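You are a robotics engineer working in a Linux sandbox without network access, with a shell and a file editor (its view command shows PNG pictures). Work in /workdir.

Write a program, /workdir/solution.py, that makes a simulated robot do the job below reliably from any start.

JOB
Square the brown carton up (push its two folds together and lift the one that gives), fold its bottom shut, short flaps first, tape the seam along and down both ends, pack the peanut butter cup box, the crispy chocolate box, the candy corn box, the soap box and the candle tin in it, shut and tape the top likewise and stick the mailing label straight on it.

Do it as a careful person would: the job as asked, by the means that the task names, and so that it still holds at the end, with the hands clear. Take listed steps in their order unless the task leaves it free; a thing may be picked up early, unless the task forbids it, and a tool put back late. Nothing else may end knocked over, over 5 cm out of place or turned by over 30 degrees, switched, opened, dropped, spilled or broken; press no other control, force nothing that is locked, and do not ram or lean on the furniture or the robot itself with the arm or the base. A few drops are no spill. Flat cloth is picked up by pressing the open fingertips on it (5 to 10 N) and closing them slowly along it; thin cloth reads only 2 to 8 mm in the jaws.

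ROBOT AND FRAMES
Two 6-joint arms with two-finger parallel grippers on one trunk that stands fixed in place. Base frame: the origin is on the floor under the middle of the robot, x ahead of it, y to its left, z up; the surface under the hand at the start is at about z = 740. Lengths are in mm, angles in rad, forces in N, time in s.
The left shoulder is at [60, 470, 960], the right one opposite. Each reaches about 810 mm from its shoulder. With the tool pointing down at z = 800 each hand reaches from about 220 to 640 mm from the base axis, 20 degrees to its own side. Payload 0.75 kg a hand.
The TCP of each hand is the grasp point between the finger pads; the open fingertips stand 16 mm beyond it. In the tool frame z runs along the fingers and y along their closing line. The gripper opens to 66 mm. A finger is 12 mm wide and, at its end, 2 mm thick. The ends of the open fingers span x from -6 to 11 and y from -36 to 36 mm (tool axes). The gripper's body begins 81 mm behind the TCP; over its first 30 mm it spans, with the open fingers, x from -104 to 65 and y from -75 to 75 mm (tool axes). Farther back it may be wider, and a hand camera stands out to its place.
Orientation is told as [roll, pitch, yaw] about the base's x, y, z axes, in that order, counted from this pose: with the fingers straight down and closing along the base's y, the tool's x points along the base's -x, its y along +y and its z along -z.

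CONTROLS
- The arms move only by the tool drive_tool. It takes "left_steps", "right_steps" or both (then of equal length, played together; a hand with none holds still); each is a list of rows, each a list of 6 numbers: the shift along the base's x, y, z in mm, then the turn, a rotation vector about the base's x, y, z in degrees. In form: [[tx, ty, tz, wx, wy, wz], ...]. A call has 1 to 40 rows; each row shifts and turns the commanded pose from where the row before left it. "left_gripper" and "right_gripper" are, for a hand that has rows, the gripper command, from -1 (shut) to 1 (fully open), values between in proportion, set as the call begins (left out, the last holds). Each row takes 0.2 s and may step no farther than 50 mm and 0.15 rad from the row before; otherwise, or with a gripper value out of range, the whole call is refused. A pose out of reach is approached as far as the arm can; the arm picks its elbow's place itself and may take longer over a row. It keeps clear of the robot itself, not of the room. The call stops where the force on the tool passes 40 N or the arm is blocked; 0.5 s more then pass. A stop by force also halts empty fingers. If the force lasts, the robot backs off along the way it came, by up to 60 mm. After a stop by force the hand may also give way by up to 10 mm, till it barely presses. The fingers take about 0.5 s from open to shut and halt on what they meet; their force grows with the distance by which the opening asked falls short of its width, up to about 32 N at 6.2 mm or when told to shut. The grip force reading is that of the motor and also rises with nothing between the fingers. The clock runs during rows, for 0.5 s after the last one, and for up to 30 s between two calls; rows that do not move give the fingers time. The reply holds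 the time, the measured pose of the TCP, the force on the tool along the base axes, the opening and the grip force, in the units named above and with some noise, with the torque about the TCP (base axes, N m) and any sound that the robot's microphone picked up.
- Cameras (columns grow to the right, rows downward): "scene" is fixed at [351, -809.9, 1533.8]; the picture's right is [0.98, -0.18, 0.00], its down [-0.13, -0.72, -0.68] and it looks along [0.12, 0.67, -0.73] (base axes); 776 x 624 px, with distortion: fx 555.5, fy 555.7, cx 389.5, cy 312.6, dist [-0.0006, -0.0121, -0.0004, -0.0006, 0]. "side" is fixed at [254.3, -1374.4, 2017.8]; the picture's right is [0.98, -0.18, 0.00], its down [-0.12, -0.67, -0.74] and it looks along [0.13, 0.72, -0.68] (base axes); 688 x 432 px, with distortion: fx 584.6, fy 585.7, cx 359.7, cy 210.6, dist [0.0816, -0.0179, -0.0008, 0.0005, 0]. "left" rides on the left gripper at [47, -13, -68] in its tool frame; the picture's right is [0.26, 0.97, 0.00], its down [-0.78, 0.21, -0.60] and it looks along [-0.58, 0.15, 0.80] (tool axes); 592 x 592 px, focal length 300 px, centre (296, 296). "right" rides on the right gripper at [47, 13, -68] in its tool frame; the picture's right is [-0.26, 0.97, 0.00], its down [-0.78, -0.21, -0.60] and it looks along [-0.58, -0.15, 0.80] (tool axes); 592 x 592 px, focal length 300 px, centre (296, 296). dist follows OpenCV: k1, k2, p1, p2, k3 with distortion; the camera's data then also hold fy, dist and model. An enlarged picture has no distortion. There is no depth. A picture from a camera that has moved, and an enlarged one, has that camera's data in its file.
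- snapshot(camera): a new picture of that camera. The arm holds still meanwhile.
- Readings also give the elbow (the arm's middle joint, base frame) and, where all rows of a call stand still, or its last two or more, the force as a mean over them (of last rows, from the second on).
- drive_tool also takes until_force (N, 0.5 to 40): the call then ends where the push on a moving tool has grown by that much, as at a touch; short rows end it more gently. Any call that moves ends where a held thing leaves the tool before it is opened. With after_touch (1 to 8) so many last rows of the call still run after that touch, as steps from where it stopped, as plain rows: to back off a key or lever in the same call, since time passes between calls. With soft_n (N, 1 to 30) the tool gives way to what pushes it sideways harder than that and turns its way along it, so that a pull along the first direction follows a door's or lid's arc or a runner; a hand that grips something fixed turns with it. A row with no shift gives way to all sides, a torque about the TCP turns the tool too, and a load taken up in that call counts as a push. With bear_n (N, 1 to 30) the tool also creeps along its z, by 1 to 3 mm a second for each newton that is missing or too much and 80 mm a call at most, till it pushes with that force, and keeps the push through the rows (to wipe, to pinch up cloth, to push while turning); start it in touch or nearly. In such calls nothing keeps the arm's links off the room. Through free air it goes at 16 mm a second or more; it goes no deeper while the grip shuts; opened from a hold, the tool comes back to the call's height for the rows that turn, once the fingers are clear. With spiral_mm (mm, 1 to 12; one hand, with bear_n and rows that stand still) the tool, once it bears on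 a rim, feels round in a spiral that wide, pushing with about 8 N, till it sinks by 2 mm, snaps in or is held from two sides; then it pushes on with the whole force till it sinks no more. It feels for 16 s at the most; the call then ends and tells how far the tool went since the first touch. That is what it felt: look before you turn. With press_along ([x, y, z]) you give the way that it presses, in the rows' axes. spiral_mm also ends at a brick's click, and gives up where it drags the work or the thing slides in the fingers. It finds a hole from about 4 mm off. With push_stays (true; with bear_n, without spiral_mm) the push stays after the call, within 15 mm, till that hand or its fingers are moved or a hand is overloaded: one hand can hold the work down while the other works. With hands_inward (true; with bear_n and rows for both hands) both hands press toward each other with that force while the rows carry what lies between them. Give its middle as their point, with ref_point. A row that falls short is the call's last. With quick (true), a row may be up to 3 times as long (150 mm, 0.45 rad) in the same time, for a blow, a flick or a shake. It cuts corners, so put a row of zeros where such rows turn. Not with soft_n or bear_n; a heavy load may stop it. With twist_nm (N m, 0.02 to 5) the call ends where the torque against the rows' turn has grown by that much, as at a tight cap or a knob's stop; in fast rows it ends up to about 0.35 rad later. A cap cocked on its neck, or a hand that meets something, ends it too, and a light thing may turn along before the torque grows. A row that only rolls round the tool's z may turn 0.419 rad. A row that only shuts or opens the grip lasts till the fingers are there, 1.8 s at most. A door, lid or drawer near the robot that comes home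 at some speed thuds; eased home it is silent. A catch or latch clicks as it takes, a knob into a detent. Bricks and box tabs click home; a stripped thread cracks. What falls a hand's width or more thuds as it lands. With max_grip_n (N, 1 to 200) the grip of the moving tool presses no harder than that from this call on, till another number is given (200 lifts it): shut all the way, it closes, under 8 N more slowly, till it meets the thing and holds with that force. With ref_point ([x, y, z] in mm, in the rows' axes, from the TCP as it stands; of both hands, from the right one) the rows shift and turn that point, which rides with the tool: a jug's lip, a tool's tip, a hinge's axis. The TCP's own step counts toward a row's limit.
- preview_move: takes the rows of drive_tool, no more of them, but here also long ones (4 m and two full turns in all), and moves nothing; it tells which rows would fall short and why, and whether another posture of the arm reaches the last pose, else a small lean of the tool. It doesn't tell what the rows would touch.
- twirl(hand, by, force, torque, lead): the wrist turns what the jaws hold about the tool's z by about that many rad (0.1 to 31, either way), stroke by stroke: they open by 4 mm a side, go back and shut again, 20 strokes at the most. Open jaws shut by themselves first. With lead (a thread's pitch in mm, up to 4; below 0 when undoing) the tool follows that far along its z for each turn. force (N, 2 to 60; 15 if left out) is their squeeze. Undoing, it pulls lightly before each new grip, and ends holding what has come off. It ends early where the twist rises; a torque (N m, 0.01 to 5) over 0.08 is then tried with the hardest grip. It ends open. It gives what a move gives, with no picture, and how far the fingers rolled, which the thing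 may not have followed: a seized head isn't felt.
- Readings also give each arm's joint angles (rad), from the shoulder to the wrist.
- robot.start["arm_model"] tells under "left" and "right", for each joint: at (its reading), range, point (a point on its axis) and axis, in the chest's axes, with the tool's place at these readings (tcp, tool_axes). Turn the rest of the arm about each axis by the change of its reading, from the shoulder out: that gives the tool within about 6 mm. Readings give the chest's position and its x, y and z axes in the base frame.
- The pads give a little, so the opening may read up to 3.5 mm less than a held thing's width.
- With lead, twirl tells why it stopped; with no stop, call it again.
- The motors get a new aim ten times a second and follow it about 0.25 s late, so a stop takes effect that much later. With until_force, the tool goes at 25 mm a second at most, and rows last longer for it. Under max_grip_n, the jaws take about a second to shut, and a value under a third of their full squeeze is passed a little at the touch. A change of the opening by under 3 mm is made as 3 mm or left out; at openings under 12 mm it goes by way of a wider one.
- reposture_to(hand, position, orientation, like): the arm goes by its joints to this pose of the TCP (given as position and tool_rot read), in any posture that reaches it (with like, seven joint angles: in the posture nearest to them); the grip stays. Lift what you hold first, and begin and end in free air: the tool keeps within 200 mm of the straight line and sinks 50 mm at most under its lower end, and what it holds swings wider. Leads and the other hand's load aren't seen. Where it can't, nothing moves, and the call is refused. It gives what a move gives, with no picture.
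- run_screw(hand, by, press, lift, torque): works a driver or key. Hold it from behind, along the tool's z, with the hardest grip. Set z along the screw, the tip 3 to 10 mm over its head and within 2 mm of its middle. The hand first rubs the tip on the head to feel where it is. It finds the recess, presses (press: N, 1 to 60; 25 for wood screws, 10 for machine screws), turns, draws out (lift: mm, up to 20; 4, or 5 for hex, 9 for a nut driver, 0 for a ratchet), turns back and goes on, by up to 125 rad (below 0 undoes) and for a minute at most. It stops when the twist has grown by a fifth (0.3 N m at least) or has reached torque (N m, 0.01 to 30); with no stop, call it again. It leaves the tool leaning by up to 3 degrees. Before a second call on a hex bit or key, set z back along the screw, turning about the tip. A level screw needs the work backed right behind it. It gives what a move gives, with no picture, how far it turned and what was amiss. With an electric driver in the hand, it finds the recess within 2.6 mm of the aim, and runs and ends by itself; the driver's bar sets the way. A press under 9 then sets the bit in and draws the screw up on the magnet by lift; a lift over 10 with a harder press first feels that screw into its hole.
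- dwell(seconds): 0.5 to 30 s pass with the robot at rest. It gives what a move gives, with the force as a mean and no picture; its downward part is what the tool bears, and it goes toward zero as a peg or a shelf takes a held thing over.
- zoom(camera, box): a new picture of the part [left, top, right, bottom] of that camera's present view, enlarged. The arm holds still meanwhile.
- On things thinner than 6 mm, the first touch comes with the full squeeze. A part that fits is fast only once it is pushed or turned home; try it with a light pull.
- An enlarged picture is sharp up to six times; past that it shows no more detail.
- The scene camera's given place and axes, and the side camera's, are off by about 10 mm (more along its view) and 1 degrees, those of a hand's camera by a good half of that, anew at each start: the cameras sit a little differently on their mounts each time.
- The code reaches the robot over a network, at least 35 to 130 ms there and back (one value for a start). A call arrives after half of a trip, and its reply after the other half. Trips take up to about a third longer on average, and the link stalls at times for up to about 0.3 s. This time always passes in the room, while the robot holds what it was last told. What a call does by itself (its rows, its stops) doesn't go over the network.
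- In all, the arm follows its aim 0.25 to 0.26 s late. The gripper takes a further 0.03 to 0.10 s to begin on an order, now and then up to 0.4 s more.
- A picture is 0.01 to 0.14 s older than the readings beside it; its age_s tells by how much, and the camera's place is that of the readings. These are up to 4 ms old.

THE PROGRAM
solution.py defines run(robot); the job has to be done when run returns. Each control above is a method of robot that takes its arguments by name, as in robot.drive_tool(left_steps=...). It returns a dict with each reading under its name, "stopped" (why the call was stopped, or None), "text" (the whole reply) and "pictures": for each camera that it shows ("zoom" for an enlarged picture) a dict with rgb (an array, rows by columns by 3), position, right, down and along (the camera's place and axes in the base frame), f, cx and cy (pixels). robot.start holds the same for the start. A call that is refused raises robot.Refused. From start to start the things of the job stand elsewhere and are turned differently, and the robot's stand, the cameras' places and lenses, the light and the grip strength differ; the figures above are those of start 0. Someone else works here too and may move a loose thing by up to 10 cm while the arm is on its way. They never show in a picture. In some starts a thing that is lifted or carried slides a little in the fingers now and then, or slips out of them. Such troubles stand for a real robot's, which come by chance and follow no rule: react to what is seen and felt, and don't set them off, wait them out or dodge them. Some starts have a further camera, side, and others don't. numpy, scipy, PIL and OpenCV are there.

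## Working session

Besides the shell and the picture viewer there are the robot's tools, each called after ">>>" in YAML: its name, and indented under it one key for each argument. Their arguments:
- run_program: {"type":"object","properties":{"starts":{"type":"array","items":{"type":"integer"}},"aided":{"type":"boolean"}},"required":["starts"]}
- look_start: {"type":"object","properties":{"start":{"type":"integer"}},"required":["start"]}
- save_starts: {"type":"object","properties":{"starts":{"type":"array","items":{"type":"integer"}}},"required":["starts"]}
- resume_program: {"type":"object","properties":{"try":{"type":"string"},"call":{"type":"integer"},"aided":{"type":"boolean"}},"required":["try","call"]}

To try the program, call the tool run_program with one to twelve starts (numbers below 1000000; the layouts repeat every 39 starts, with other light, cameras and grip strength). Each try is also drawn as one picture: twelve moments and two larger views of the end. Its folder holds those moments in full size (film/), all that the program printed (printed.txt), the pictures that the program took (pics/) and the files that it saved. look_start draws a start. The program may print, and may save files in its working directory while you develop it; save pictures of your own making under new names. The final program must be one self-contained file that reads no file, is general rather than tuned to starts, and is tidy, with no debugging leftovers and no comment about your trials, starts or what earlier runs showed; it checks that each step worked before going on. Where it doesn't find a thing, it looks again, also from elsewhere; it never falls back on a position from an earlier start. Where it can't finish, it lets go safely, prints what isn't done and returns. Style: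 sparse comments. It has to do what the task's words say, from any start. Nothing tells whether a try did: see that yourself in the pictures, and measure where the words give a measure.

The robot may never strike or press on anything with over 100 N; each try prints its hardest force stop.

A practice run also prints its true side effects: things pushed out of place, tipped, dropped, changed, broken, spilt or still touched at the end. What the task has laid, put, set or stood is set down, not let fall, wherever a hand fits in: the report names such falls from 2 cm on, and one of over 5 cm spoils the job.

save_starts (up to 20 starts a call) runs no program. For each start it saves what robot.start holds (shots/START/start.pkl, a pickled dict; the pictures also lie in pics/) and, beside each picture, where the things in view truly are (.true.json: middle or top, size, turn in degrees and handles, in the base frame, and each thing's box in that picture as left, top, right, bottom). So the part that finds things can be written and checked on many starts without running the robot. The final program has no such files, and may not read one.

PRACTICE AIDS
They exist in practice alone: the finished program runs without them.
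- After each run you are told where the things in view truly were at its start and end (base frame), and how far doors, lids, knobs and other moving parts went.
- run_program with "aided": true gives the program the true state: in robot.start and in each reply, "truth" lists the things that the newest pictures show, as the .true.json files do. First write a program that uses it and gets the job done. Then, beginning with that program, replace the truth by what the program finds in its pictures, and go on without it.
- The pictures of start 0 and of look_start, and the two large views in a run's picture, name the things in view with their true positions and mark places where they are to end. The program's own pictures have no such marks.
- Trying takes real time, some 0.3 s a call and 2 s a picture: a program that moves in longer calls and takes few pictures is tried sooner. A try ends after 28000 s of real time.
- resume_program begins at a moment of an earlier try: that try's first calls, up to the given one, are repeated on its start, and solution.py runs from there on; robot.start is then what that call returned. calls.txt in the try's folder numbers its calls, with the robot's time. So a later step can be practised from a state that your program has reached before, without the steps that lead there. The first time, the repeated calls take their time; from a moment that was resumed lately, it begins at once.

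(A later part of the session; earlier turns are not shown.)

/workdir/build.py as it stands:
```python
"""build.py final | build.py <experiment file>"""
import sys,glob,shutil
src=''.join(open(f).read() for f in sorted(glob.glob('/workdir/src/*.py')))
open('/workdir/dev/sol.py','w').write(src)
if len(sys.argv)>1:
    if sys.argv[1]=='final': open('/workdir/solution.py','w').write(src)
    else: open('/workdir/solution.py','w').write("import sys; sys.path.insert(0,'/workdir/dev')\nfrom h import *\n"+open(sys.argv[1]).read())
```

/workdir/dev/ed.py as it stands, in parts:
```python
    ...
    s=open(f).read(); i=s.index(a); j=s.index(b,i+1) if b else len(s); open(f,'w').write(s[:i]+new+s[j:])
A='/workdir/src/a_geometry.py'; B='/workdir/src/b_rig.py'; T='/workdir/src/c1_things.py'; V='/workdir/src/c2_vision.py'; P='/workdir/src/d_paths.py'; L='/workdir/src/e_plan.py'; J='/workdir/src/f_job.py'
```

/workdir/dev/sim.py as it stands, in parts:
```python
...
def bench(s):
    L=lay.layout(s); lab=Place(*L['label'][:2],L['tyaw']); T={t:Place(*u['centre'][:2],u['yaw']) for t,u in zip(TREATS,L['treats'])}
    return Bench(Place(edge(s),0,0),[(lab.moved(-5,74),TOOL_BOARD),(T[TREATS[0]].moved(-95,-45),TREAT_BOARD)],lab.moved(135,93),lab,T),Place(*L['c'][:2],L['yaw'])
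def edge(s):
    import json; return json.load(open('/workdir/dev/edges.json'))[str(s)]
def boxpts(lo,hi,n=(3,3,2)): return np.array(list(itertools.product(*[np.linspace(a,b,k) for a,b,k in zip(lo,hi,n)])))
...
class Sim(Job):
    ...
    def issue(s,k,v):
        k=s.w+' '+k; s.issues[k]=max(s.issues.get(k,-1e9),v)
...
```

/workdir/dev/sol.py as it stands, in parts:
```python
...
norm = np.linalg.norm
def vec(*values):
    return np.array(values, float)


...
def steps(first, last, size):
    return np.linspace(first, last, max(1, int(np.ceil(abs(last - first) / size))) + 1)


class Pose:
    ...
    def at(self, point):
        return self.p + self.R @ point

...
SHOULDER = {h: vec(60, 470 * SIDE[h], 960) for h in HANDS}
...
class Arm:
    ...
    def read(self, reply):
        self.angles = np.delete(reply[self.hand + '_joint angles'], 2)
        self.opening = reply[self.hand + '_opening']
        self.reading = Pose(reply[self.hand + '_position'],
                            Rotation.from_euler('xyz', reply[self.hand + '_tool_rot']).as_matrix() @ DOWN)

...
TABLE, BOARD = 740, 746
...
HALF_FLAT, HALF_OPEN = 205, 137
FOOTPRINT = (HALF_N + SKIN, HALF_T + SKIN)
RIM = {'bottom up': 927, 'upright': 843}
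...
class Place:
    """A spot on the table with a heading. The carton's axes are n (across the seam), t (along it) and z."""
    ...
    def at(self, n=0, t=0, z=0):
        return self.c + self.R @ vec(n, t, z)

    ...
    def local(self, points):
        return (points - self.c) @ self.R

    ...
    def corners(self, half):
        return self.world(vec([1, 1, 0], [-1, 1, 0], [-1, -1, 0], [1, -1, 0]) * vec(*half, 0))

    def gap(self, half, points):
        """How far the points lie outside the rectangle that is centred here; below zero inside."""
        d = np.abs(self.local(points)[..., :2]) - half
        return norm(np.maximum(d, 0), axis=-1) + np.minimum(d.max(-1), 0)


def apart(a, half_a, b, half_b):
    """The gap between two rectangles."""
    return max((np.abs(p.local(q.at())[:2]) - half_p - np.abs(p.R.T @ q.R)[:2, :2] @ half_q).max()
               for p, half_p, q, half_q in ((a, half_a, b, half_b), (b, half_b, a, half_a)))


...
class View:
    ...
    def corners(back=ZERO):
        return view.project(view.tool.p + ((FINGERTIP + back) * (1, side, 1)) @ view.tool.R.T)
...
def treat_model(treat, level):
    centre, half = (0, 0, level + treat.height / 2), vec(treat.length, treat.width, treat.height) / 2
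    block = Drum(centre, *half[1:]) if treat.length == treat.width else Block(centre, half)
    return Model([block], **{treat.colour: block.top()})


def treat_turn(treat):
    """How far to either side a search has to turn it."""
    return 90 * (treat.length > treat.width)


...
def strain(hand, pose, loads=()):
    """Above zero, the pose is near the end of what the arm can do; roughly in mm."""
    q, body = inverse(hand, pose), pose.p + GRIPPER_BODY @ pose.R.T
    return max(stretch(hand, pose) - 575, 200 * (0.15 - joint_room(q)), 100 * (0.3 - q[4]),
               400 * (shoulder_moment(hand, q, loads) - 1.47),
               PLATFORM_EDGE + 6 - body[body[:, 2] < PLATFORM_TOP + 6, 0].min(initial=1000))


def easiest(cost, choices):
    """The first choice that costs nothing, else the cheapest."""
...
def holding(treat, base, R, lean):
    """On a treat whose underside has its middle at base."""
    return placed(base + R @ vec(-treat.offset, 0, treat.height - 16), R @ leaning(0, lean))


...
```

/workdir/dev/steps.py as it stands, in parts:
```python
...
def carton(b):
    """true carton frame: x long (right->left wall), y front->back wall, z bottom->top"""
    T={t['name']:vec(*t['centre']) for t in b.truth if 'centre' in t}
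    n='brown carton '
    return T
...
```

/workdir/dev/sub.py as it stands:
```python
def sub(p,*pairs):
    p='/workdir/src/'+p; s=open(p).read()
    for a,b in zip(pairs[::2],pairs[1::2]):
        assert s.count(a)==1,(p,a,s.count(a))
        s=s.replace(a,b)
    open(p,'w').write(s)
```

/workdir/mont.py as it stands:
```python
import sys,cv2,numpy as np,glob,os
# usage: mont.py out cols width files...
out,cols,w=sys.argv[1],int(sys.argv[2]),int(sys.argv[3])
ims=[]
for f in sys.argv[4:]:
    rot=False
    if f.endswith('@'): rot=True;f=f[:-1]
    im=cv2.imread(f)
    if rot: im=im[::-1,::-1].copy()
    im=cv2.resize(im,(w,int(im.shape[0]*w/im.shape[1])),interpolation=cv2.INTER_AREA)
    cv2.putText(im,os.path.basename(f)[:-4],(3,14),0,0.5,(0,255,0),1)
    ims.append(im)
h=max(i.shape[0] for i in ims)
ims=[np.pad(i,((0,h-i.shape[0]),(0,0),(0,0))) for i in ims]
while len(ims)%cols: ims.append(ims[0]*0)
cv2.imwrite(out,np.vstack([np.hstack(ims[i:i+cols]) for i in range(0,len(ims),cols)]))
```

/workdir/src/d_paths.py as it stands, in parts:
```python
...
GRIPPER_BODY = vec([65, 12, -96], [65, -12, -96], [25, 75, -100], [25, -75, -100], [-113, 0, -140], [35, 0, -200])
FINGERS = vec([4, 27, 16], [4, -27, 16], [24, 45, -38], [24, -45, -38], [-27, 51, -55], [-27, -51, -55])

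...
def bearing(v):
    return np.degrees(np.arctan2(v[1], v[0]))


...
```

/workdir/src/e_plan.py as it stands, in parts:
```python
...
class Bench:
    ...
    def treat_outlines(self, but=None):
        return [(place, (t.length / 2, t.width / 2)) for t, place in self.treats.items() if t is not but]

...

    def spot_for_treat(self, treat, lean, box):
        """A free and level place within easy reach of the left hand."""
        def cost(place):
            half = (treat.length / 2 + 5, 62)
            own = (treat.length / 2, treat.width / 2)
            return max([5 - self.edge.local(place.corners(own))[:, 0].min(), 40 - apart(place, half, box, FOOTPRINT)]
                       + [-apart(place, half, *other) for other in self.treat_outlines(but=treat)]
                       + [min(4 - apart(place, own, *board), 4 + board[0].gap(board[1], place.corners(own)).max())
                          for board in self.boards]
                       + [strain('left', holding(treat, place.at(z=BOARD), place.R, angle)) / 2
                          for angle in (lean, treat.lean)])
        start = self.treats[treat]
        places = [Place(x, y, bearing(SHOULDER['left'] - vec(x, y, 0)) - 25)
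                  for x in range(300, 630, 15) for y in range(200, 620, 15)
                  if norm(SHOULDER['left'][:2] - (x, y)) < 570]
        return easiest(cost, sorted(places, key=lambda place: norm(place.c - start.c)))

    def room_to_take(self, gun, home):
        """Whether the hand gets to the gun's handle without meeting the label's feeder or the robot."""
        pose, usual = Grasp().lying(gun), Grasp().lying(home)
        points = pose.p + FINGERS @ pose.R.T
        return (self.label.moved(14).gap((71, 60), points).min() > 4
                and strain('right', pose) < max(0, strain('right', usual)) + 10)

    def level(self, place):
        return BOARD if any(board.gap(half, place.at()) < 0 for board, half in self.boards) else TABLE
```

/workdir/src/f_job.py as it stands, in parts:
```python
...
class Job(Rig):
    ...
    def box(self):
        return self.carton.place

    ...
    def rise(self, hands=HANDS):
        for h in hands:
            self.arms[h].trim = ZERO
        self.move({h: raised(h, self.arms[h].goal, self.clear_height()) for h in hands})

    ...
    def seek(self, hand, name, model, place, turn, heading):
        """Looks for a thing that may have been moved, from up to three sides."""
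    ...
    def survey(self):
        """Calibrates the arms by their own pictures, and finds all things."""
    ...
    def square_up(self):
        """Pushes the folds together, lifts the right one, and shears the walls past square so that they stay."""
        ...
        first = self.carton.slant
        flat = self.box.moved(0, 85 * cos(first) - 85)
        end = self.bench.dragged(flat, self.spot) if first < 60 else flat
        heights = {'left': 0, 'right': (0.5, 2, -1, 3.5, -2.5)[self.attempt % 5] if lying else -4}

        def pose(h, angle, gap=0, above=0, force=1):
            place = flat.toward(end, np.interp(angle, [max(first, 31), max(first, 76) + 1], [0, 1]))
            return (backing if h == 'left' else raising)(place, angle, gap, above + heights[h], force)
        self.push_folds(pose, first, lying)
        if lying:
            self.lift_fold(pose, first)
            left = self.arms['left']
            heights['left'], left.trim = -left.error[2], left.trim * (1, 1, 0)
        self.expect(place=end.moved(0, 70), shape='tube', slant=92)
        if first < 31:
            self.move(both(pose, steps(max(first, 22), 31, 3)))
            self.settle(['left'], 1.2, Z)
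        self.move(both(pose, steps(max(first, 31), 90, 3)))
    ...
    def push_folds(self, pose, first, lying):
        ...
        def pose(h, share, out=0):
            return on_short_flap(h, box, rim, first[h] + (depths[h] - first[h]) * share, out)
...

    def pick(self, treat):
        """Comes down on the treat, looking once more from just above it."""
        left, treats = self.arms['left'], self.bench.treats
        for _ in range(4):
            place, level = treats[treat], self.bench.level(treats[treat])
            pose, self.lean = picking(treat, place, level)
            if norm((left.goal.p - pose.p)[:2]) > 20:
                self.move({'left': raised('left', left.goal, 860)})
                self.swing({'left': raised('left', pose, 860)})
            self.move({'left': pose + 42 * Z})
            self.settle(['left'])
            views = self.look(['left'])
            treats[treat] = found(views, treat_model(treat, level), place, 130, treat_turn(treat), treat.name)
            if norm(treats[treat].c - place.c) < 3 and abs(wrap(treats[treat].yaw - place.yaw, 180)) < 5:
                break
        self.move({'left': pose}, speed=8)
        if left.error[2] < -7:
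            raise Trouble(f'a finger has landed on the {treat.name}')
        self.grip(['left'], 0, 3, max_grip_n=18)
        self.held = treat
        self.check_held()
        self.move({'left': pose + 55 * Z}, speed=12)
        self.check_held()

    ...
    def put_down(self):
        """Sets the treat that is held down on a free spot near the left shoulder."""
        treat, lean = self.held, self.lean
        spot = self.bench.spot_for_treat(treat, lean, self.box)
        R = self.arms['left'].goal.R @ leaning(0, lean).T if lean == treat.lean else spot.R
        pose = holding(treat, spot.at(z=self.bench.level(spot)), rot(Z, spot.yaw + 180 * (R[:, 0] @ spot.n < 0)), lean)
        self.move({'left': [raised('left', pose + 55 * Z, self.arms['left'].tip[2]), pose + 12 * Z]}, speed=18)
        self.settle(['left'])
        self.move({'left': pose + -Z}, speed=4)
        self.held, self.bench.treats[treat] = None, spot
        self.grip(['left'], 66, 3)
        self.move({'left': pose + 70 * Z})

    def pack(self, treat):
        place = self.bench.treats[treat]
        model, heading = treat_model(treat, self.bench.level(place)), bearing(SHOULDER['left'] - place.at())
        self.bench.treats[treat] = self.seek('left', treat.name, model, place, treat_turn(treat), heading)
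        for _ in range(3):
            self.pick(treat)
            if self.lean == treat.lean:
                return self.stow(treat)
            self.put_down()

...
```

View /workdir/runs/115_start158/film.png

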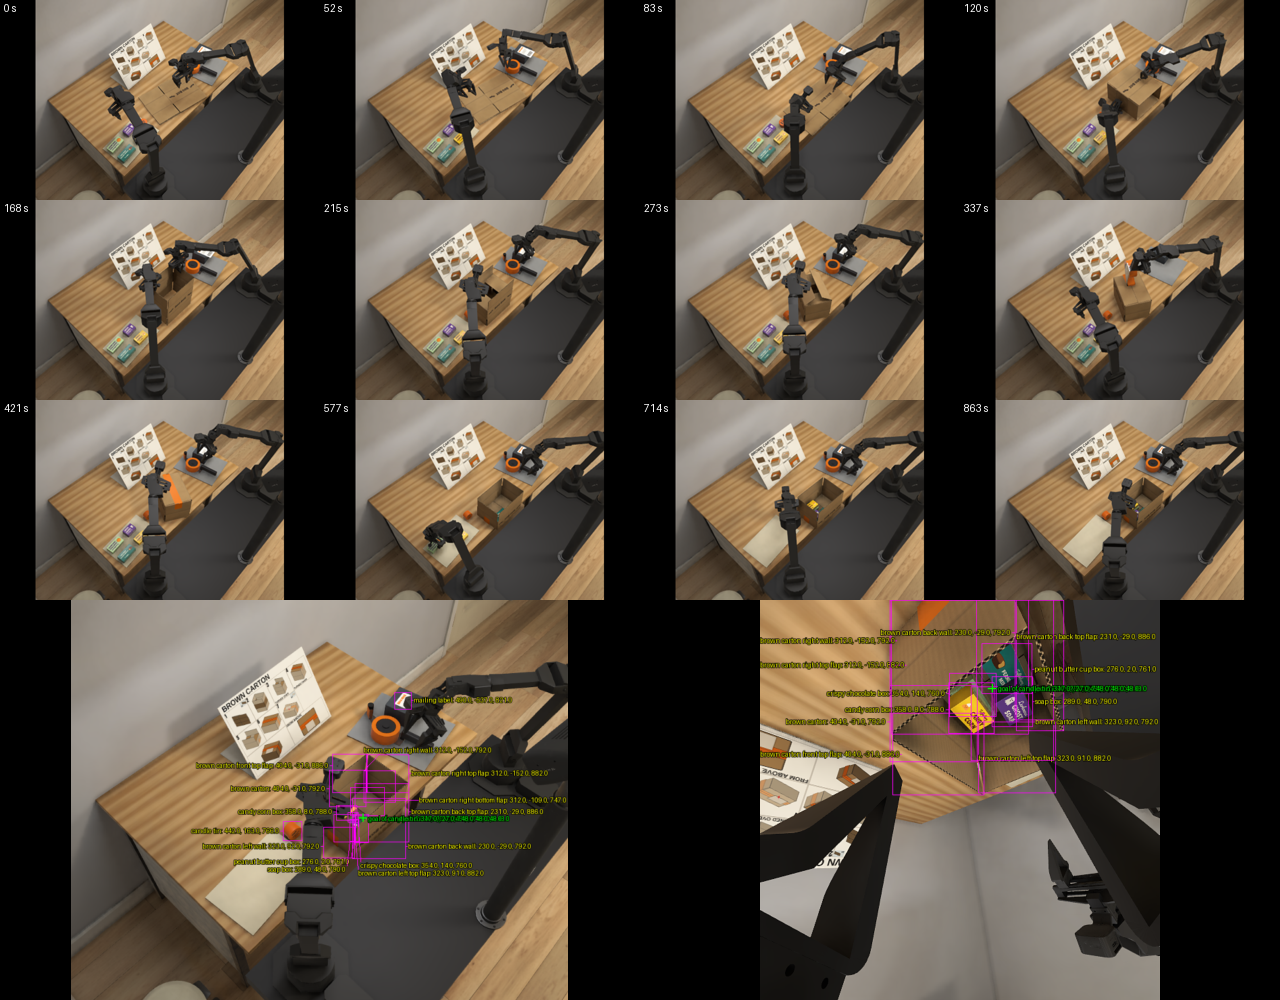

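```bash
cd /workdir && ls runs/115_start158/film | tr '\n' ' '; R=runs/115_start158/pics; python3 mont.py v/a.png 4 400 $R/030_left.png $R/043_left.png $R/057_left.png $R/086_left.png $R/100_left.png $R/113_left.png $R/126_left.png $R/140_left.png; sed -n 28,102p runs/115_start158/calls.txt | awk '{printf "%s:%s:%s ",$1,$2,substr($4,1,4)}'
```

```text
00_0s.png 01_52s.png 02_83s.png 03_120s.png 04_168s.png 05_215s.png 06_273s.png 07_337s.png 08_421s.png 09_577s.png 10_714s.png 11_863s.png 28:62.2:driv 29:63.6:driv 30:64.3:driv 31:65.5:driv 32:69.7:driv 33:70.9:driv 34:72.1:driv 35:75.7:driv 36:75.8:snap 37:76.0:snap 38:82.8:driv 39:84.1:driv 40:84.9:driv 41:85.7:driv 42:86.9:driv 43:87.8:driv 44:89.0:driv 45:90.3:driv 46:93.9:driv 47:94.0:snap 48:94.2:snap 49:99.4:driv 50:101.0:driv 51:101.8:driv 52:102.6:driv 53:104.0:driv 54:105.0:driv 55:105.7:driv 56:106.5:driv 57:107.7:driv 58:109.3:driv 59:112.1:driv 60:113.6:driv 61:114.4:driv 62:115.1:driv 63:120.0:driv 64:122.8:driv 65:126.0:driv 66:134.5:dwel 67:136.9:driv 68:137.7:driv 69:142.3:driv 70:142.4:snap 71:142.6:snap 72:155.8:driv 73:156.9:driv 74:159.1:driv 75:160.9:driv 76:168.0:driv 77:169.6:driv 78:171.1:driv 79:172.2:driv 80:173.2:driv 81:176.6:driv 82:176.7:snap 83:176.8:snap 84:185.6:driv 85:186.8:driv 86:193.0:driv 87:203.6:dwel 88:206.8:driv 89:208.2:driv 90:214.7:driv 91:214.8:snap 92:214.9:snap 93:224.0:driv 94:225.0:driv 95:225.8:driv 96:229.9:driv 97:230.7:driv 98:241.3:dwel 99:243.5:driv 100:244.5:driv 101:248.5:driv 102:248.6:snap 
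```

View /workdir/v/a.png

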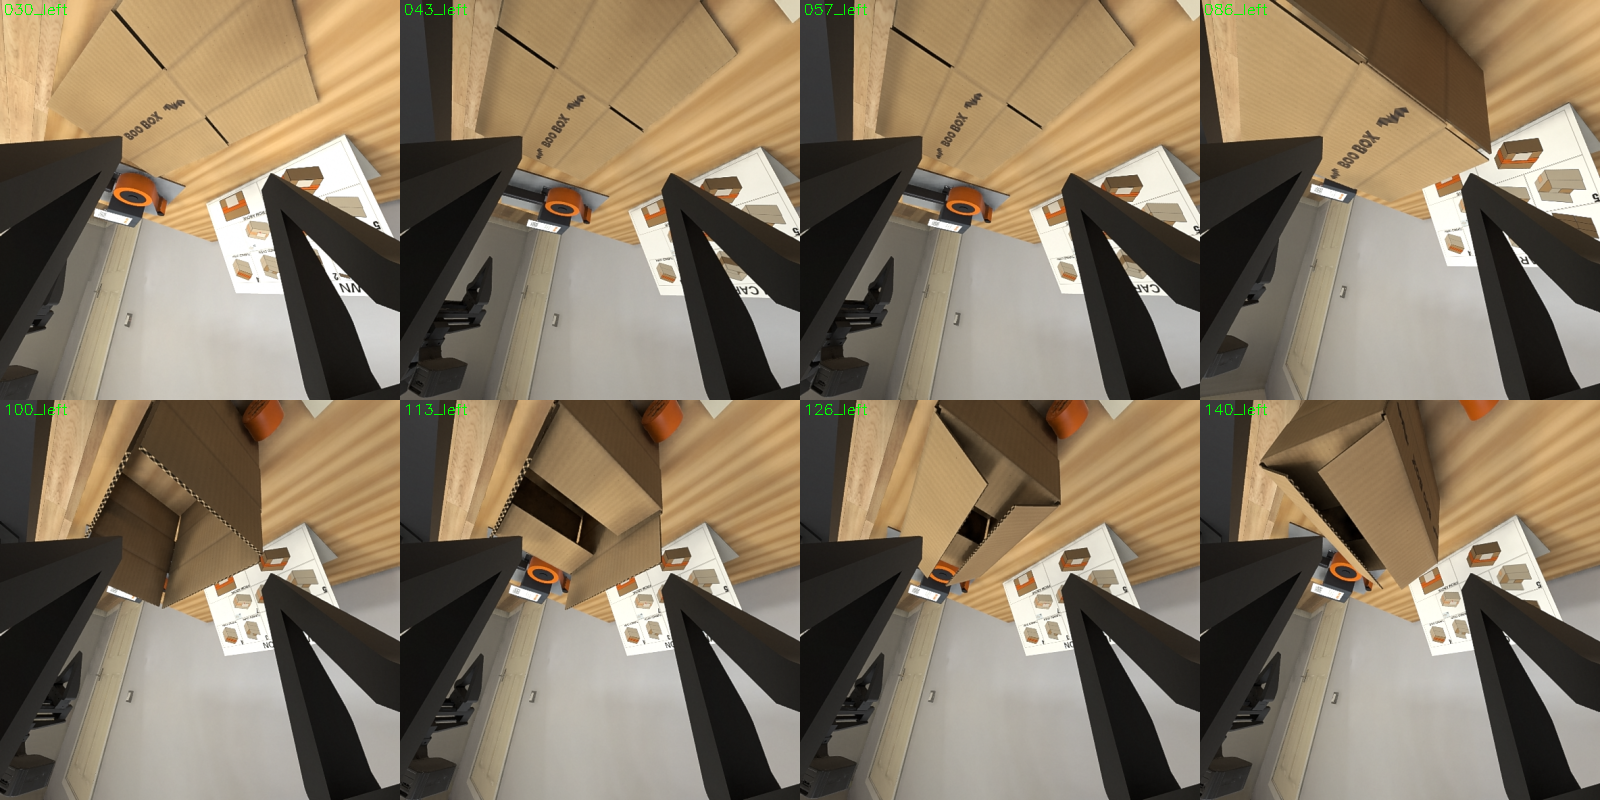

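```bash
cd /workdir && python3 - <<'E'
import cv2,numpy as np
fs=['01_52s','02_83s','03_120s','04_168s']
ims=[]
for f in fs:
    im=cv2.imread(f'runs/115_start158/film/{f}.png'); h,w=im.shape[:2]
    c=im[int(h*.38):int(h*.85),int(w*.25):int(w*.68)]
    ims.append(cv2.resize(c,None,fx=640/c.shape[1],fy=640/c.shape[1],interpolation=cv2.INTER_CUBIC))
cv2.imwrite('v/a.png',np.vstack([np.hstack(ims[:2]),np.hstack(ims[2:])]))
E
./py dev/sim.py 2 | cut -c1-160; ls -d runs/*_start{2,41,80,119} 2>/dev/null; cat dev/sim.py | wc
```

```text
lay_label@1858:upr label low 1 2:-873
return_gun@1667:bot l hits carton 1 2:3.21
return_gun@1667:upr l hits carton 1 2:3.21
return_gun@1676:bot g table 1 2:19.4
return_gun@1676:upr g table 1 2:19.4
square_up@1450:fla l hits cand 1 2:4.63
take_gun@1659:bot g table 1 2:3.53
take_gun@1659:upr g table 1 2:3.53
tip_up@1490:tub r limit6 1 2:-0.0754
tip_up@1491:tub r limit6 1 2:-0.0754
runs/107_start41
runs/109_start119
    100     492    7708
```

View /workdir/v/a.png

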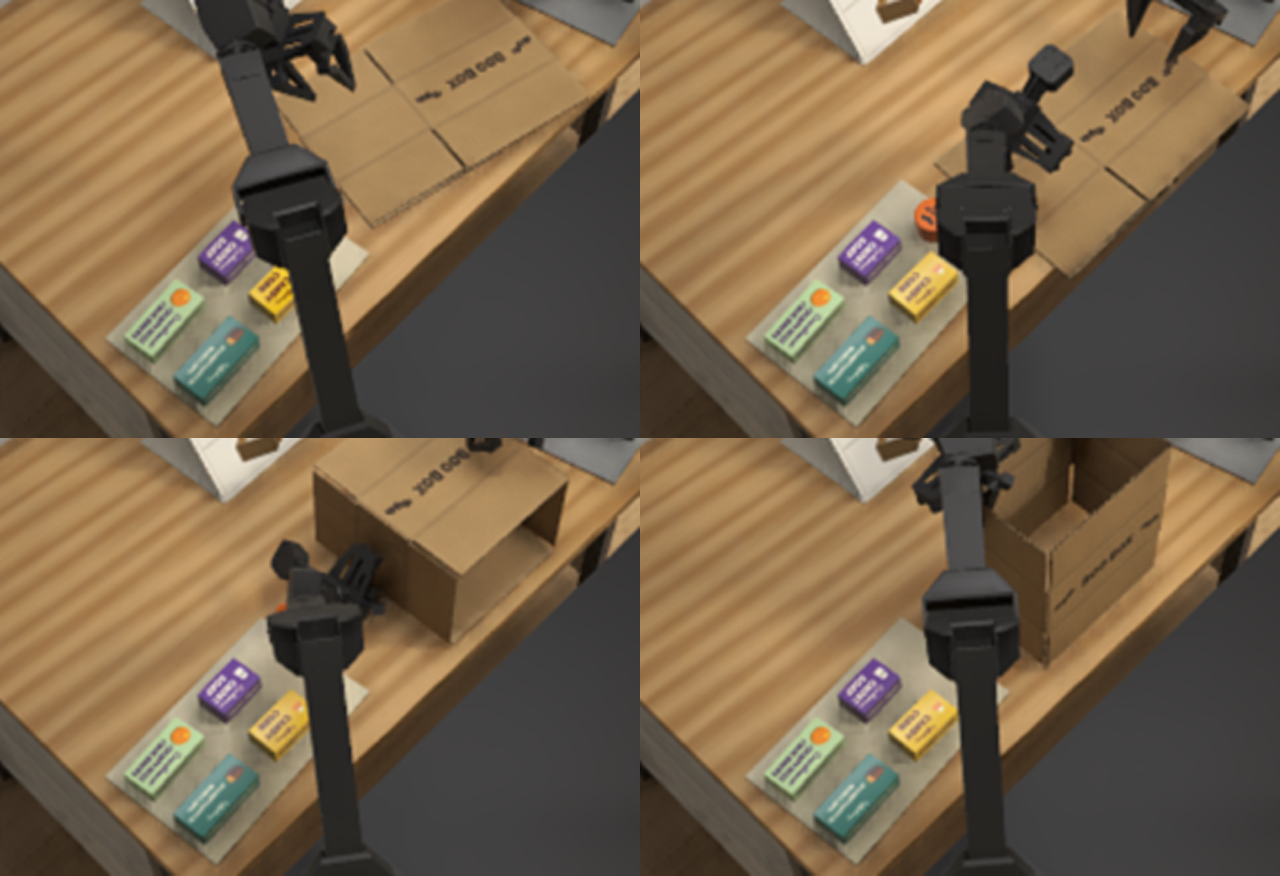

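```bash
cd /workdir && cat dev/sim.py
```

```text
"""kinematic + collision dry run of the job: sim.py [starts]"""
import sys,os; sys.path.insert(0,'/workdir/dev')
from sol import *
import sol, lay, inspect as insp
np.set_printoptions(precision=1, suppress=True, linewidth=220)
def bench(s):
    L=lay.layout(s); lab=Place(*L['label'][:2],L['tyaw']); T={t:Place(*u['centre'][:2],u['yaw']) for t,u in zip(TREATS,L['treats'])}
    return Bench(Place(edge(s),0,0),[(lab.moved(-5,74),TOOL_BOARD),(T[TREATS[0]].moved(-95,-45),TREAT_BOARD)],lab.moved(135,93),lab,T),Place(*L['c'][:2],L['yaw'])
def edge(s):
    import json; return json.load(open('/workdir/dev/edges.json'))[str(s)]
def boxpts(lo,hi,n=(3,3,2)): return np.array(list(itertools.product(*[np.linspace(a,b,k) for a,b,k in zip(lo,hi,n)])))
BODY=[((-34,-75,-105),(25,75,-79)),((-113,-25,-140),(-60,25,-92)),((25,-12,-96),(65,25,-73)),((-35,-35,-230),(35,35,-100))]
def handpts(o):
    f=[(x,s*(o/2+y),z) for s in(1,-1) for x,y,z in((-1,1.5,16),(9,1.5,16),(-14,12,-20),(17,12,-12),(-27,26,-55),(24,20,-38),(29,26,-52))]
    return np.vstack([f]+[boxpts(*b,(3,5,2) if i==0 else (3,2,3)) for i,b in enumerate(BODY)])
GUN=np.array([ROLL_AT+(54*cos(a),54*sin(a),z) for a in range(0,360,30) for z in(-27,27)]+[(x,y,z) for x in(-294,-230) for y in(23,43) for z in(-15,15)]+[(0,0,-25),(0,0,25),(-12,25,25),(-12,25,-25)])
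def depth(P,lo,hi): return np.minimum(P-lo,np.array(hi)-P).min(1).max()
sol.carton_in=lambda v,e,b,k:e; sol.found=lambda v,m,g,*a:g; sol.grasp_in=lambda *a:Grasp(10,vec(5,0,4)); sol.hold_in=lambda *a:Pose(ON_LABEL.p-(8,6,0),ON_LABEL.R); sol.bare_spots=lambda *a:0; sol.print=lambda *a:0
class Mock:
    def __init__(s,n):
        import pickle; s.start=pickle.load(open(f'/workdir/shots/{n}/start.pkl','rb')); s.t=0; s.o=by_hand(lambda h:66); s.calls=0; s.pics=0
class Sim(Job):
    def __init__(s,n):
        s.n=n; super().__init__(Mock(n)); s.issues={}; s.B,s.flat=bench(n); s.target=None; s.notes=[]
    def where(s): return next(f'{f.function}@{f.lineno}' for f in insp.stack(0) if f.function in vars(Job) and f.function not in('approach','rise','roll','pat','look','lay','face_wall'))+':'+s.carton.shape[:3]
    def issue(s,k,v):
        k=s.w+' '+k; s.issues[k]=max(s.issues.get(k,-1e9),v)
    def call(s,c,**k):
        s.robot.calls+=1; s.robot.t+=k.get('seconds',0); return dict(stopped=None)
    def look(s,hands=HANDS): s.robot.pics+=len(hands); return [type('V',(),dict(tool=None))]*2
    def reposture(s,h,goal,near=None): a=s.arms[h]; a.goal=goal; a.q=a.angles=inverse(h,goal,near); a.sent=a.command(goal,a.q); a.adrift=False
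    def survey(s):
        for h in HANDS: s.reposture(h,station(h,0))
        for i in range(len(STATIONS)): s.swing(by_hand(lambda h:station(h,i,int(os.environ.get('ROUND',0)))))
        s.bench=s.B; s.carton=s.expected=s.carton._replace(place=s.flat); s.gun_home,s.spot=s.bench.gun,s.bench.spot_for_bottom(); s.inspect()
    def inspect(s):
        f=insp.stack(0)[1].function
        if f in('twist','slide_flat','tip_over','tip_up'): s.notes.append(f[:5]+str(s.expected.place))
        return Job.inspect(s)
    def pick(s,t): s.target=t; Job.pick(s,t)
    def grasp_fail(s): pass
    def work_on(s,n,a):
        if os.environ.get('BAD') and n=='tape the bottom' and not s.attempt:
            s.twist(s.bench.spot_for_taping(s.box,s.rim),12,3); s.take_gun(); top=s.rim+SKIN
            s.swing({'right':s.grasp.rolling(s.box,-175,max(top-30,875),0),'left':watching('left',s.box.at(0,-130,top),s.box.yaw+75,290,top+190)},4,40)
            s.let_go(); s.inspect(); s.slide_gun_home(); return True
        a(); return True
    heard=property(lambda s:'snap'+'rip'*20,lambda s,v:None)
    def drive(s,paths,**k):
        s.w=s.where(); n=len(next(iter(paths.values()))); s.robot.t+=n*.2+.6; s.robot.calls+=1
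        for h in paths:
            if h+'_gripper' in k:
                o=(k[h+'_gripper']+1)*33
                if o==0 and 'take_gun' in s.w: o=22
                if o==0 and 'pick' in s.w: o=s.target.width
                s.arms[h].opening=o
        for i in range(n):
            for h in paths:
                a=s.arms[h]; q0=a.q; sent=a.sent; g=paths[h][i]
                q=inverse(h,g,a.q); a.goal,a.q,a.angles=g,q,q
                if np.abs(q-q0).max()>.3: s.issue(h[0]+' jump',np.abs(q-q0).max())
                if joint_room(q)<.08: s.issue(h[0]+f' limit{np.argmin(np.minimum(q-LOWEST,HIGHEST-q))+1}',-joint_room(q))
                if q[4]<.15: s.issue(h[0]+' q5',-q[4])
                if stretch(h,g)>590: s.issue(h[0]+' reach',stretch(h,g))
                M=shoulder_moment(h,q,a.loads)
                if M>1.51: s.issue(h[0]+' M',M*100)
            if s.bench is None: continue
            P={h:a.goal.p+handpts(a.opening)@a.goal.R.T for h,a in s.arms.items()}
            if s.grasp: g=s.arms['right'].goal; P['gun']=g.at(s.grasp.roller)+GUN@(g.R@s.grasp.R).T
            B=s.bench
            if 'label' in s.w and s.arms['right'].opening==0 and 'swing' in [f.function for f in insp.stack(0)[:6]]:
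                g=s.arms['right'].goal@ON_LABEL.reverse; P['label']=np.array([g.at(vec(x,y,z)) for x in(0,57) for y in(-38,38) for z in(0,-20)])
                s.issue('label low',-P['label'][:,2].min())
            obs=[('platform',Place(0,0,0),(-300,-700,700),(178,700,832)),('feeder',B.label,(-33,-60,740),(85,60,821)),('card',B.edge,(480,-300,740),(670,400,760))]+[('card',B.edge,(480+.36*z,-300,740),(610,400,740+z)) for z in(70,140,200,265)]
            if not s.grasp: obs+=[('roll',B.gun,(-159,36,740),(-59,80,804)),('roll',B.gun,(-131,8,740),(-87,108,804)),('roll',B.gun,(-147,20,740),(-71,96,804)),('handle',B.gun,(-294,23,740),(-167,43,790))]
            obs+=[(t.name[:4],p,(-t.length/2,-t.width/2,740),(t.length/2,t.width/2,746+t.height)) for t,p in B.treats.items() if not(t is s.target and s.w[:4] in('pick','pack','put_','stow'))]
            free=[f.function for f in insp.stack(0)[:6]]
            if 'swing' in free or s.w[:4] in('take','retu','reac','pick','put_','seek'):
                H=s.clear_height()-25; hf={'flat':(137,205),'tube':(137,124),'on its side':(137,124)}.get(s.carton.shape,FOOTPRINT)
                if s.w[:4] not in('insp',) and s.carton.shape!='flat' and len(paths)+(s.w[:4]!='fold')>1: obs.append(('carton',s.box,(-hf[0],-hf[1],740),(*hf,H if not(s.w[:3] in('lay','pre','run','ret','wit')) else s.rim+2)))
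            for h,p in P.items():
                if i%2 and i<n-1: continue
                for name,pl,lo,hi in obs:
                    if name=='carton' and h=='gun' and s.w[:3]=='wit': continue
                    if name in('handle','roll') and s.w[:4] in('take','retu','reac','slid') and h=='right': continue
                    d=depth(pl.local(p),lo,hi)
                    if d>-3: s.issue(f'{h[0]} hits {name}',d)
                if p[:,2].min()<738: s.issue(h[0]+' table',740-p[:,2].min())
                o='left' if h!='left' else 'right'; g=s.arms[o].goal; loc=(p-g.p)@g.R
                d=max(depth(loc,*b) for b in BODY+[((-20,-s.arms[o].opening/2-12,-72),(20,s.arms[o].opening/2+12,10))])
                if d>-8: s.issue(h[0]+' hits other hand',d)
    def settle(s,*a,**k): s.robot.t+=.8; s.robot.calls+=1
if __name__=='__main__':
    import time; tot={}
    for n in [int(a) for a in sys.argv[1:] if a.isdigit()] or range(39):
        t0=time.time(); j=Sim(n)
        assert not j.work()
        if '-v' in sys.argv: print(n,f't={j.robot.t:.0f} calls={j.robot.calls} pics={j.robot.pics} cpu={time.time()-t0:.0f}',j.flat,*[x.replace(' turned','') for x in j.notes])
        for k,v in j.issues.items(): tot.setdefault(k,[]).append((v,n))
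    for k,v in sorted(tot.items()): print(k,len(v),' '.join(f'{n}:{x:.3g}' for x,n in sorted(v)[::-1][:7]))
```

```bash
cd /workdir && python3 - <<'E'
p='dev/sim.py'; s=open(p).read()
s=s.replace("if d>-3: s.issue(f'{h[0]} hits {name}',d)","if d>-(MARGIN if name in NEAR else 3): s.issue(f'{h[0]} hits {name if name not in NEAR[:4] else \"treat\"}',d)")
s=s.replace("def boxpts(","MARGIN=float(os.environ.get('MARGIN',3)); NEAR=['pean','cris','cand','soap','roll','feeder','handle']\ndef boxpts(",1)
s=s.replace("(3,5,2) if i==0 else (3,2,3)","(4,7,2) if i==0 else (3,2,3)")
open(p,'w').write(s)
E
(MARGIN=14 ./py dev/sim.py $(seq 0 19) > /tmp/s1.txt 2>&1 &) ; MARGIN=14 ./py dev/sim.py $(seq 20 38) > /tmp/s2.txt 2>&1; sleep 25; grep -h "treat\|roll\|feeder\|handle" /tmp/s1.txt /tmp/s2.txt | sort | cut -c1-150
```

```text
carry_to_lie@1538:bot r hits roll 7 37:-4.5 36:-4.5 34:-4.5 28:-4.5 26:-4.5 22:-4.5 21:-7.36
carry_to_lie@1538:bot r hits roll 8 19:-4.5 15:-4.5 12:-4.5 8:-4.5 5:-4.5 4:-4.5 3:-4.5
carry_to_lie@1539:bot r hits roll 10 37:-4.75 36:-4.75 34:-4.75 28:-4.75 26:-4.75 22:-4.75 21:-7.05
carry_to_lie@1539:bot r hits roll 9 19:-4.75 15:-4.75 12:-4.75 8:-4.75 5:-4.75 4:-4.75 3:-4.75
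lay_label@1855:upr r hits feeder 19 38:-7.09 37:-7.09 36:-7.09 35:-7.09 34:-7.09 33:-7.09 32:-7.09
lay_label@1855:upr r hits feeder 20 17:-7.09 15:-7.09 14:-7.09 13:-7.09 11:-7.09 8:-7.09 7:-7.09
lift_fold@1474:fla l hits treat 12 29:-4.62 26:-9.77 37:-9.77 35:-9.77 34:-9.77 28:-9.77 20:-11.8
lift_fold@1474:fla l hits treat 7 10:-3.77 2:-7.49 5:-9.77 0:-9.77 9:-11.8 7:-13.8 15:-13.8
push_folds@1463:fla l hits treat 1 2:-11.7
push_folds@1464:fla l hits treat 14 29:-3.97 26:-9.77 37:-9.77 35:-9.77 34:-9.77 28:-9.77 20:-11.8
push_folds@1464:fla l hits treat 9 10:-3.77 2:-7.49 5:-9.77 0:-9.77 9:-11.8 1:-13.3 11:-13.6
push_folds@1466:fla l hits treat 12 29:-4.23 26:-9.77 37:-9.77 35:-9.77 34:-9.77 28:-9.77 20:-11.8
push_folds@1466:fla l hits treat 7 10:-3.77 2:-7.49 5:-9.77 0:-9.77 9:-11.8 7:-13.8 15:-13.8
push_folds@1470:fla l hits treat 12 29:-4.75 26:-9.77 37:-9.77 35:-9.77 34:-9.77 28:-9.77 20:-11.8
push_folds@1470:fla l hits treat 7 10:-3.77 2:-7.49 5:-9.77 0:-9.77 9:-11.8 7:-13.8 15:-13.8
square_up@1448:fla l hits treat 11 29:-4.62 26:-10.3 37:-10.3 35:-10.3 34:-10.3 28:-10.3 31:-12.3
square_up@1448:fla l hits treat 5 10:-4.32 2:-8.03 5:-10.3 0:-10.3 9:-12.3
square_up@1450:fla l hits treat 10 2:4.63 7:-3.03 10:-3.66 4:-3.98 19:-7.52 18:-7.52 9:-7.52
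square_up@1450:fla l hits treat 9 29:-2.99 20:-11 28:-12.4 26:-12.8 37:-12.8 35:-12.8 34:-12.8
square_up@1451:fla l hits treat 1 29:-13
square_up@1451:fla l hits treat 4 2:-3.66 4:-11.7 7:-11.7 9:-12.3
```

```bash
cd /workdir && cat > /tmp/e3.py <<'E'
from sub import sub
sub('d_paths.py', "FINGERS = vec(", "GRIPPER_END = vec([-34, 75, -79], [-4, 75, -79], [25, 75, -79])\nFINGERS = vec(")
sub('e_plan.py', """    def spot_for_treat(self, treat, lean, box):
        \"\"\"A free and level place within easy reach of the left hand.\"\"\"
""", """    def grazed(self, poses):
        \"\"\"The treats that the end of the gripper's body comes near at these poses.\"\"\"
        points = np.array([pose.at(point) for pose in poses for point in GRIPPER_END])
        return [t for t, (place, half) in zip(self.treats, self.treat_outlines())
                if np.maximum(place.gap(half, points), points[:, 2] - BOARD - t.height).min() < 7]

    def spot_for_treat(self, treat, lean, taken):
        \"\"\"A free and level place within easy reach of the left hand, off the rectangle that is taken.\"\"\"
""", "40 - apart(place, half, box, FOOTPRINT)]", "40 - apart(place, half, *taken)]")
sub('f_job.py', """        self.push_folds(pose, first, lying)
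""", """        for treat in self.bench.grazed([pose('left', angle) for angle in steps(first, 90, 2)]):
            self.seek_treat(treat)
            self.pick(treat)
            self.put_down()
            self.rise()
        self.push_folds(pose, first, lying)
""", """        spot = self.bench.spot_for_treat(treat, lean, self.box)
""", """        half = FOOTPRINT if self.carton.shape in RIM else (HALF_OPEN, HALF_FLAT + 90)
        spot = self.bench.spot_for_treat(treat, lean, (self.box, half))
""", """    def pack(self, treat):
        place = self.bench.treats[treat]
        model, heading = treat_model(treat, self.bench.level(place)), bearing(SHOULDER['left'] - place.at())
        self.bench.treats[treat] = self.seek('left', treat.name, model, place, treat_turn(treat), heading)
""", """    def pack(self, treat):
        self.seek_treat(treat)
""", """    def pick(self, treat):
""", """    def seek_treat(self, treat):
        place = self.bench.treats[treat]
        model, heading = treat_model(treat, self.bench.level(place)), bearing(SHOULDER['left'] - place.at())
        self.bench.treats[treat] = self.seek('left', treat.name, model, place, treat_turn(treat), heading)

    def pick(self, treat):
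""")
E
./py /tmp/e3.py && python3 build.py && cat > dev/t22.py <<'E'
"""which treats are set aside, and where to"""
import sys; sys.path.insert(0,'/workdir/dev')
import sim; from sim import *
orig=sol.easiest
class S(Sim):
    def put_down(s):
        t=s.held; a=s.bench.treats[t]; last=[]
        def e(cost,ch):
            r=orig(cost,ch)
            if isinstance(r,Place): last.append(cost(r))
            return r
        sol.easiest=e; Job.put_down(s); sol.easiest=orig
        print(s.n,s.carton.shape,t.name[:6],a.values,'->',s.bench.treats[t].values,f'cost {last[0]:.0f} lean {s.lean}','flat',s.box.values)
    def work(s):
        s.survey(); s.square_up()
for n in range(39):
    j=S(n); j.work()
    print(*[f'   {n} {k} {v:.1f}\n' for k,v in j.issues.items() if 'treat' in k and v>-9],end='')
E
MARGIN=14 ./py dev/t22.py 2>&1 | cut -c1-170
```

```text
2 flat candle [413. 219.   6.] -> [540. 350. 141.] cost -5 lean 8 flat [385.4 -54.6   6.1]
4 flat peanut [398. 327. 178.] -> [ 450.   515.  -198.4] cost -0 lean 0 flat [347.4  39.4  11.4]
7 flat crispy [406. 281. -77.] -> [600. 365. 144.] cost -1 lean 0 flat [387.2 -29.    8.8]
9 flat peanut [ 446.  312. -161.] -> [ 405.   515.  -197.6] cost -0 lean 0 flat [395.2  -3.1   8.3]
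10 flat candle [423. 278. -29.] -> [300.  365.  131.4] cost -0 lean 8 flat [391.  -46.4   2.3]
   18 square_up@1462:fla l hits treat -7.5
19 flat peanut [ 479.  332. -173.] -> [330.  455.  151.8] cost -2 lean 0 flat [392.5  37.5   5.3]
29 flat candle [407. 305. -74.] -> [300.  380.  134.4] cost -2 lean 8 flat [382.7 -12.    8.6]
```

```bash
cd /workdir && cat > /tmp/e4.py <<'E'
from sub import sub
sub('e_plan.py', """            half = (treat.length / 2 + 5, 62)
            own = (treat.length / 2, treat.width / 2)
            return max([5 - self.edge.local(place.corners(own))[:, 0].min(), 40 - apart(place, half, *taken)]
""", """            corners = self.edge.local(place.corners(own))
            return max([25 - corners[:, 0].min(), corners[:, 1].max() - farthest, 40 - apart(place, half, *taken)]
""", """        def cost(place):
""", """        half, own = (treat.length / 2 + 5, 62), (treat.length / 2, treat.width / 2)
        farthest = max(self.edge.local(board.corners(size))[:, 1].max() for board, size in self.boards)

        def cost(place):
""")
E
./py /tmp/e4.py && python3 build.py && sed -i 's/s.survey(); s.square_up()/s.survey(); s.square_up(); s.carton=s.expected=Carton(s.bench.spot_for_packing(),"upright",92,flap_angles(0,0)); [s.pack(t) for t in TREATS]/' dev/t22.py && MARGIN=14 ./py dev/t22.py 2>&1 | cut -c1-130
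```

```text
0 upright crispy [603. 262.  -8.] -> [600.  290.  136.6] cost -1 lean 13 flat [367.3  16.2   1.7]
2 flat candle [413. 219.   6.] -> [540. 350. 141.] cost -5 lean 8 flat [385.4 -54.6   6.1]
3 upright candy  [ 654.  422. -154.] -> [570. 380. 145.] cost -6 lean 13 flat [370.3  18.3   2.1]
3 upright candle [704. 513. 119.] -> [ 615.   515.  -200.4] cost -2 lean 25 flat [370.3  18.3   2.1]
4 flat peanut [398. 327. 178.] -> [555.  215.  127.7] cost 21 lean 0 flat [347.4  39.4  11.4]
6 upright peanut [678. 377. -36.] -> [540.  245.  129.9] cost -0 lean 21 flat [381.3  28.5   1.5]
6 upright crispy [624. 302. -34.] -> [600. 305. 138.] cost -3 lean 13 flat [381.3  28.5   1.5]
7 flat crispy [406. 281. -77.] -> [600. 365. 144.] cost -1 lean 0 flat [387.2 -29.    8.8]
8 upright peanut [638. 424. -38.] -> [495.  290.  132.5] cost -7 lean 13 flat [370.3  18.3   2.1]
9 flat peanut [ 446.  312. -161.] -> [ 375.   500.  -199.6] cost 11 lean 0 flat [395.2  -3.1   8.3]
10 flat candle [423. 278. -29.] -> [315.  395.  138.6] cost -2 lean 8 flat [391.  -46.4   2.3]
13 upright peanut [692. 447.  12.] -> [555.  200.  126.4] cost -3 lean 21 flat [370.3  18.3   2.1]
13 upright crispy [711. 356.  14.] -> [555.  200.  126.4] cost -4 lean 33 flat [370.3  18.3   2.1]
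17 upright peanut [673. 384. -30.] -> [540.  230.  128.4] cost -6 lean 17 flat [370.3  18.3   2.1]
17 upright crispy [626. 304. -28.] -> [600. 305. 138.] cost -1 lean 13 flat [370.3  18.3   2.1]
18 upright candy  [658. 284. 174.] -> [585.  290.  136.1] cost -7 lean 21 flat [370.3  18.3   2.1]
18 upright soap b [658. 377. 177.] -> [600.  380.  145.5] cost -4 lean 17 flat [370.3  18.3   2.1]
18 upright candle [749. 335.  87.] -> [615.  350.  142.8] cost -4 lean 41 flat [370.3  18.3   2.1]
   18 square_up@1464:fla l hits treat -7.5
19 flat peanut [ 479.  332. -173.] -> [330.  455.  151.8] cost 6 lean 0 flat [392.5  37.5   5.3]
19 upright candle [694. 413.  97.] -> [615.  410.  148.8] cost -18 lean 21 flat [370.3  18.3   2.1]
25 upright candle [660. 326.  55.] -> [615.  350.  142.8] cost -15 lean 17 flat [370.3  18.3   2.1]
27 upright candle [688. 437.  98.] -> [615.  440.  151.9] cost -17 lean 21 flat [370.3  18.3   2.1]
29 flat candle [407. 305. -74.] -> [315. 425. 145.] cost -2 lean 8 flat [382.7 -12.    8.6]
29 upright crispy [632. 328.  18.] -> [615.  350.  142.8] cost -2 lean 13 flat [370.3  18.3   2.1]
31 upright candle [691. 391.  84.] -> [615.  395.  147.3] cost -18 lean 21 flat [370.3  18.3   2.1]
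38 upright peanut [645. 377. -16.] -> [330.  290.  121.3] cost -1 lean 13 flat [370.3  18.3   2.1]
38 upright crispy [619. 288. -14.] -> [615.  365.  144.3] cost -3 lean 13 flat [370.3  18.3   2.1]
```

```bash
cd /workdir && python3 - <<'E'
p='src/e_plan.py'; s=open(p).read()
a=s.index("    def spot_for_treat("); b=s.index("    def room_to_take(")
s=s[:a]+'''    def spot_for_treat(self, treat, lean, taken):
        """A free and level place within easy reach of the left hand, off the rectangles that are taken."""
        half, start = (treat.length / 2, treat.width / 2), self.treats[treat]
        farthest = max(self.edge.local(board.corners(size))[:, 1].max() for board, size in self.boards)

        def cost(place):
            corners = place.corners(half)
            return max([25 - self.edge.local(corners)[:, 0].min(), self.edge.local(corners)[:, 1].max() - farthest]
                       + [30 - apart(place, half, *other) for other in self.treat_outlines(but=treat) + taken]
                       + [4 + min(-apart(place, half, board, size), board.gap(size, corners).max())
                          for board, size in self.boards]
                       + [strain('left', holding(treat, place.at(z=BOARD), place.R, angle)) / 2
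                          for angle in (lean, treat.lean)])
        places = [Place(x, y, bearing(SHOULDER['left'] - vec(x, y, 0)) - turn)
                  for x in range(300, 630, 15) for y in range(200, 620, 15) for turn in (25, 0, 50)
                  if norm(SHOULDER['left'][:2] - (x, y)) < 570]
        return easiest(cost, sorted(places, key=lambda place: norm(place.c - start.c)))

'''+s[b:]
open(p,'w').write(s)
E
cat > /tmp/e5.py <<'E'
from sub import sub
sub('f_job.py', """        half = FOOTPRINT if self.carton.shape in RIM else (HALF_OPEN, HALF_FLAT + 90)
        spot = self.bench.spot_for_treat(treat, lean, (self.box, half))
""", """        halves = [np.add(FOOTPRINT, 45)] if self.carton.shape in RIM else [(HALF_OPEN, HALF_FLAT), (30, HALF_FLAT + 110)]
        spot = self.bench.spot_for_treat(treat, lean, [(self.box, half) for half in halves])
""")
E
./py /tmp/e5.py && python3 build.py && time MARGIN=14 ./py dev/t22.py 2>&1 | cut -c1-100 | grep -v "upright.*cost -"
```

```text
2 flat candle [413. 219.   6.] -> [540.  230.  103.4] cost -1 lean 8 flat [385.4 -54.6   6.1]
4 flat peanut [398. 327. 178.] -> [525.  200.   99.9] cost -4 lean 0 flat [347.4  39.4  11.4]
7 flat crispy [406. 281. -77.] -> [600.  290.  111.6] cost -2 lean 0 flat [387.2 -29.    8.8]
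9 flat peanut [ 446.  312. -161.] -> [570.  230.  104.8] cost -2 lean 0 flat [395.2  -3.1   8.3]
10 flat candle [423. 278. -29.] -> [540.  230.  153.4] cost -5 lean 8 flat [391.  -46.4   2.3]
   18 square_up@1463:fla l hits treat -7.5
19 flat peanut [ 479.  332. -173.] -> [330.  440.  123.7] cost -1 lean 0 flat [392.5  37.5   5.3]
29 flat candle [407. 305. -74.] -> [315.  365.  132.6] cost -0 lean 8 flat [382.7 -12.    8.6]
real	2m34.892s
user	2m32.099s
sys	0m0.396s
```

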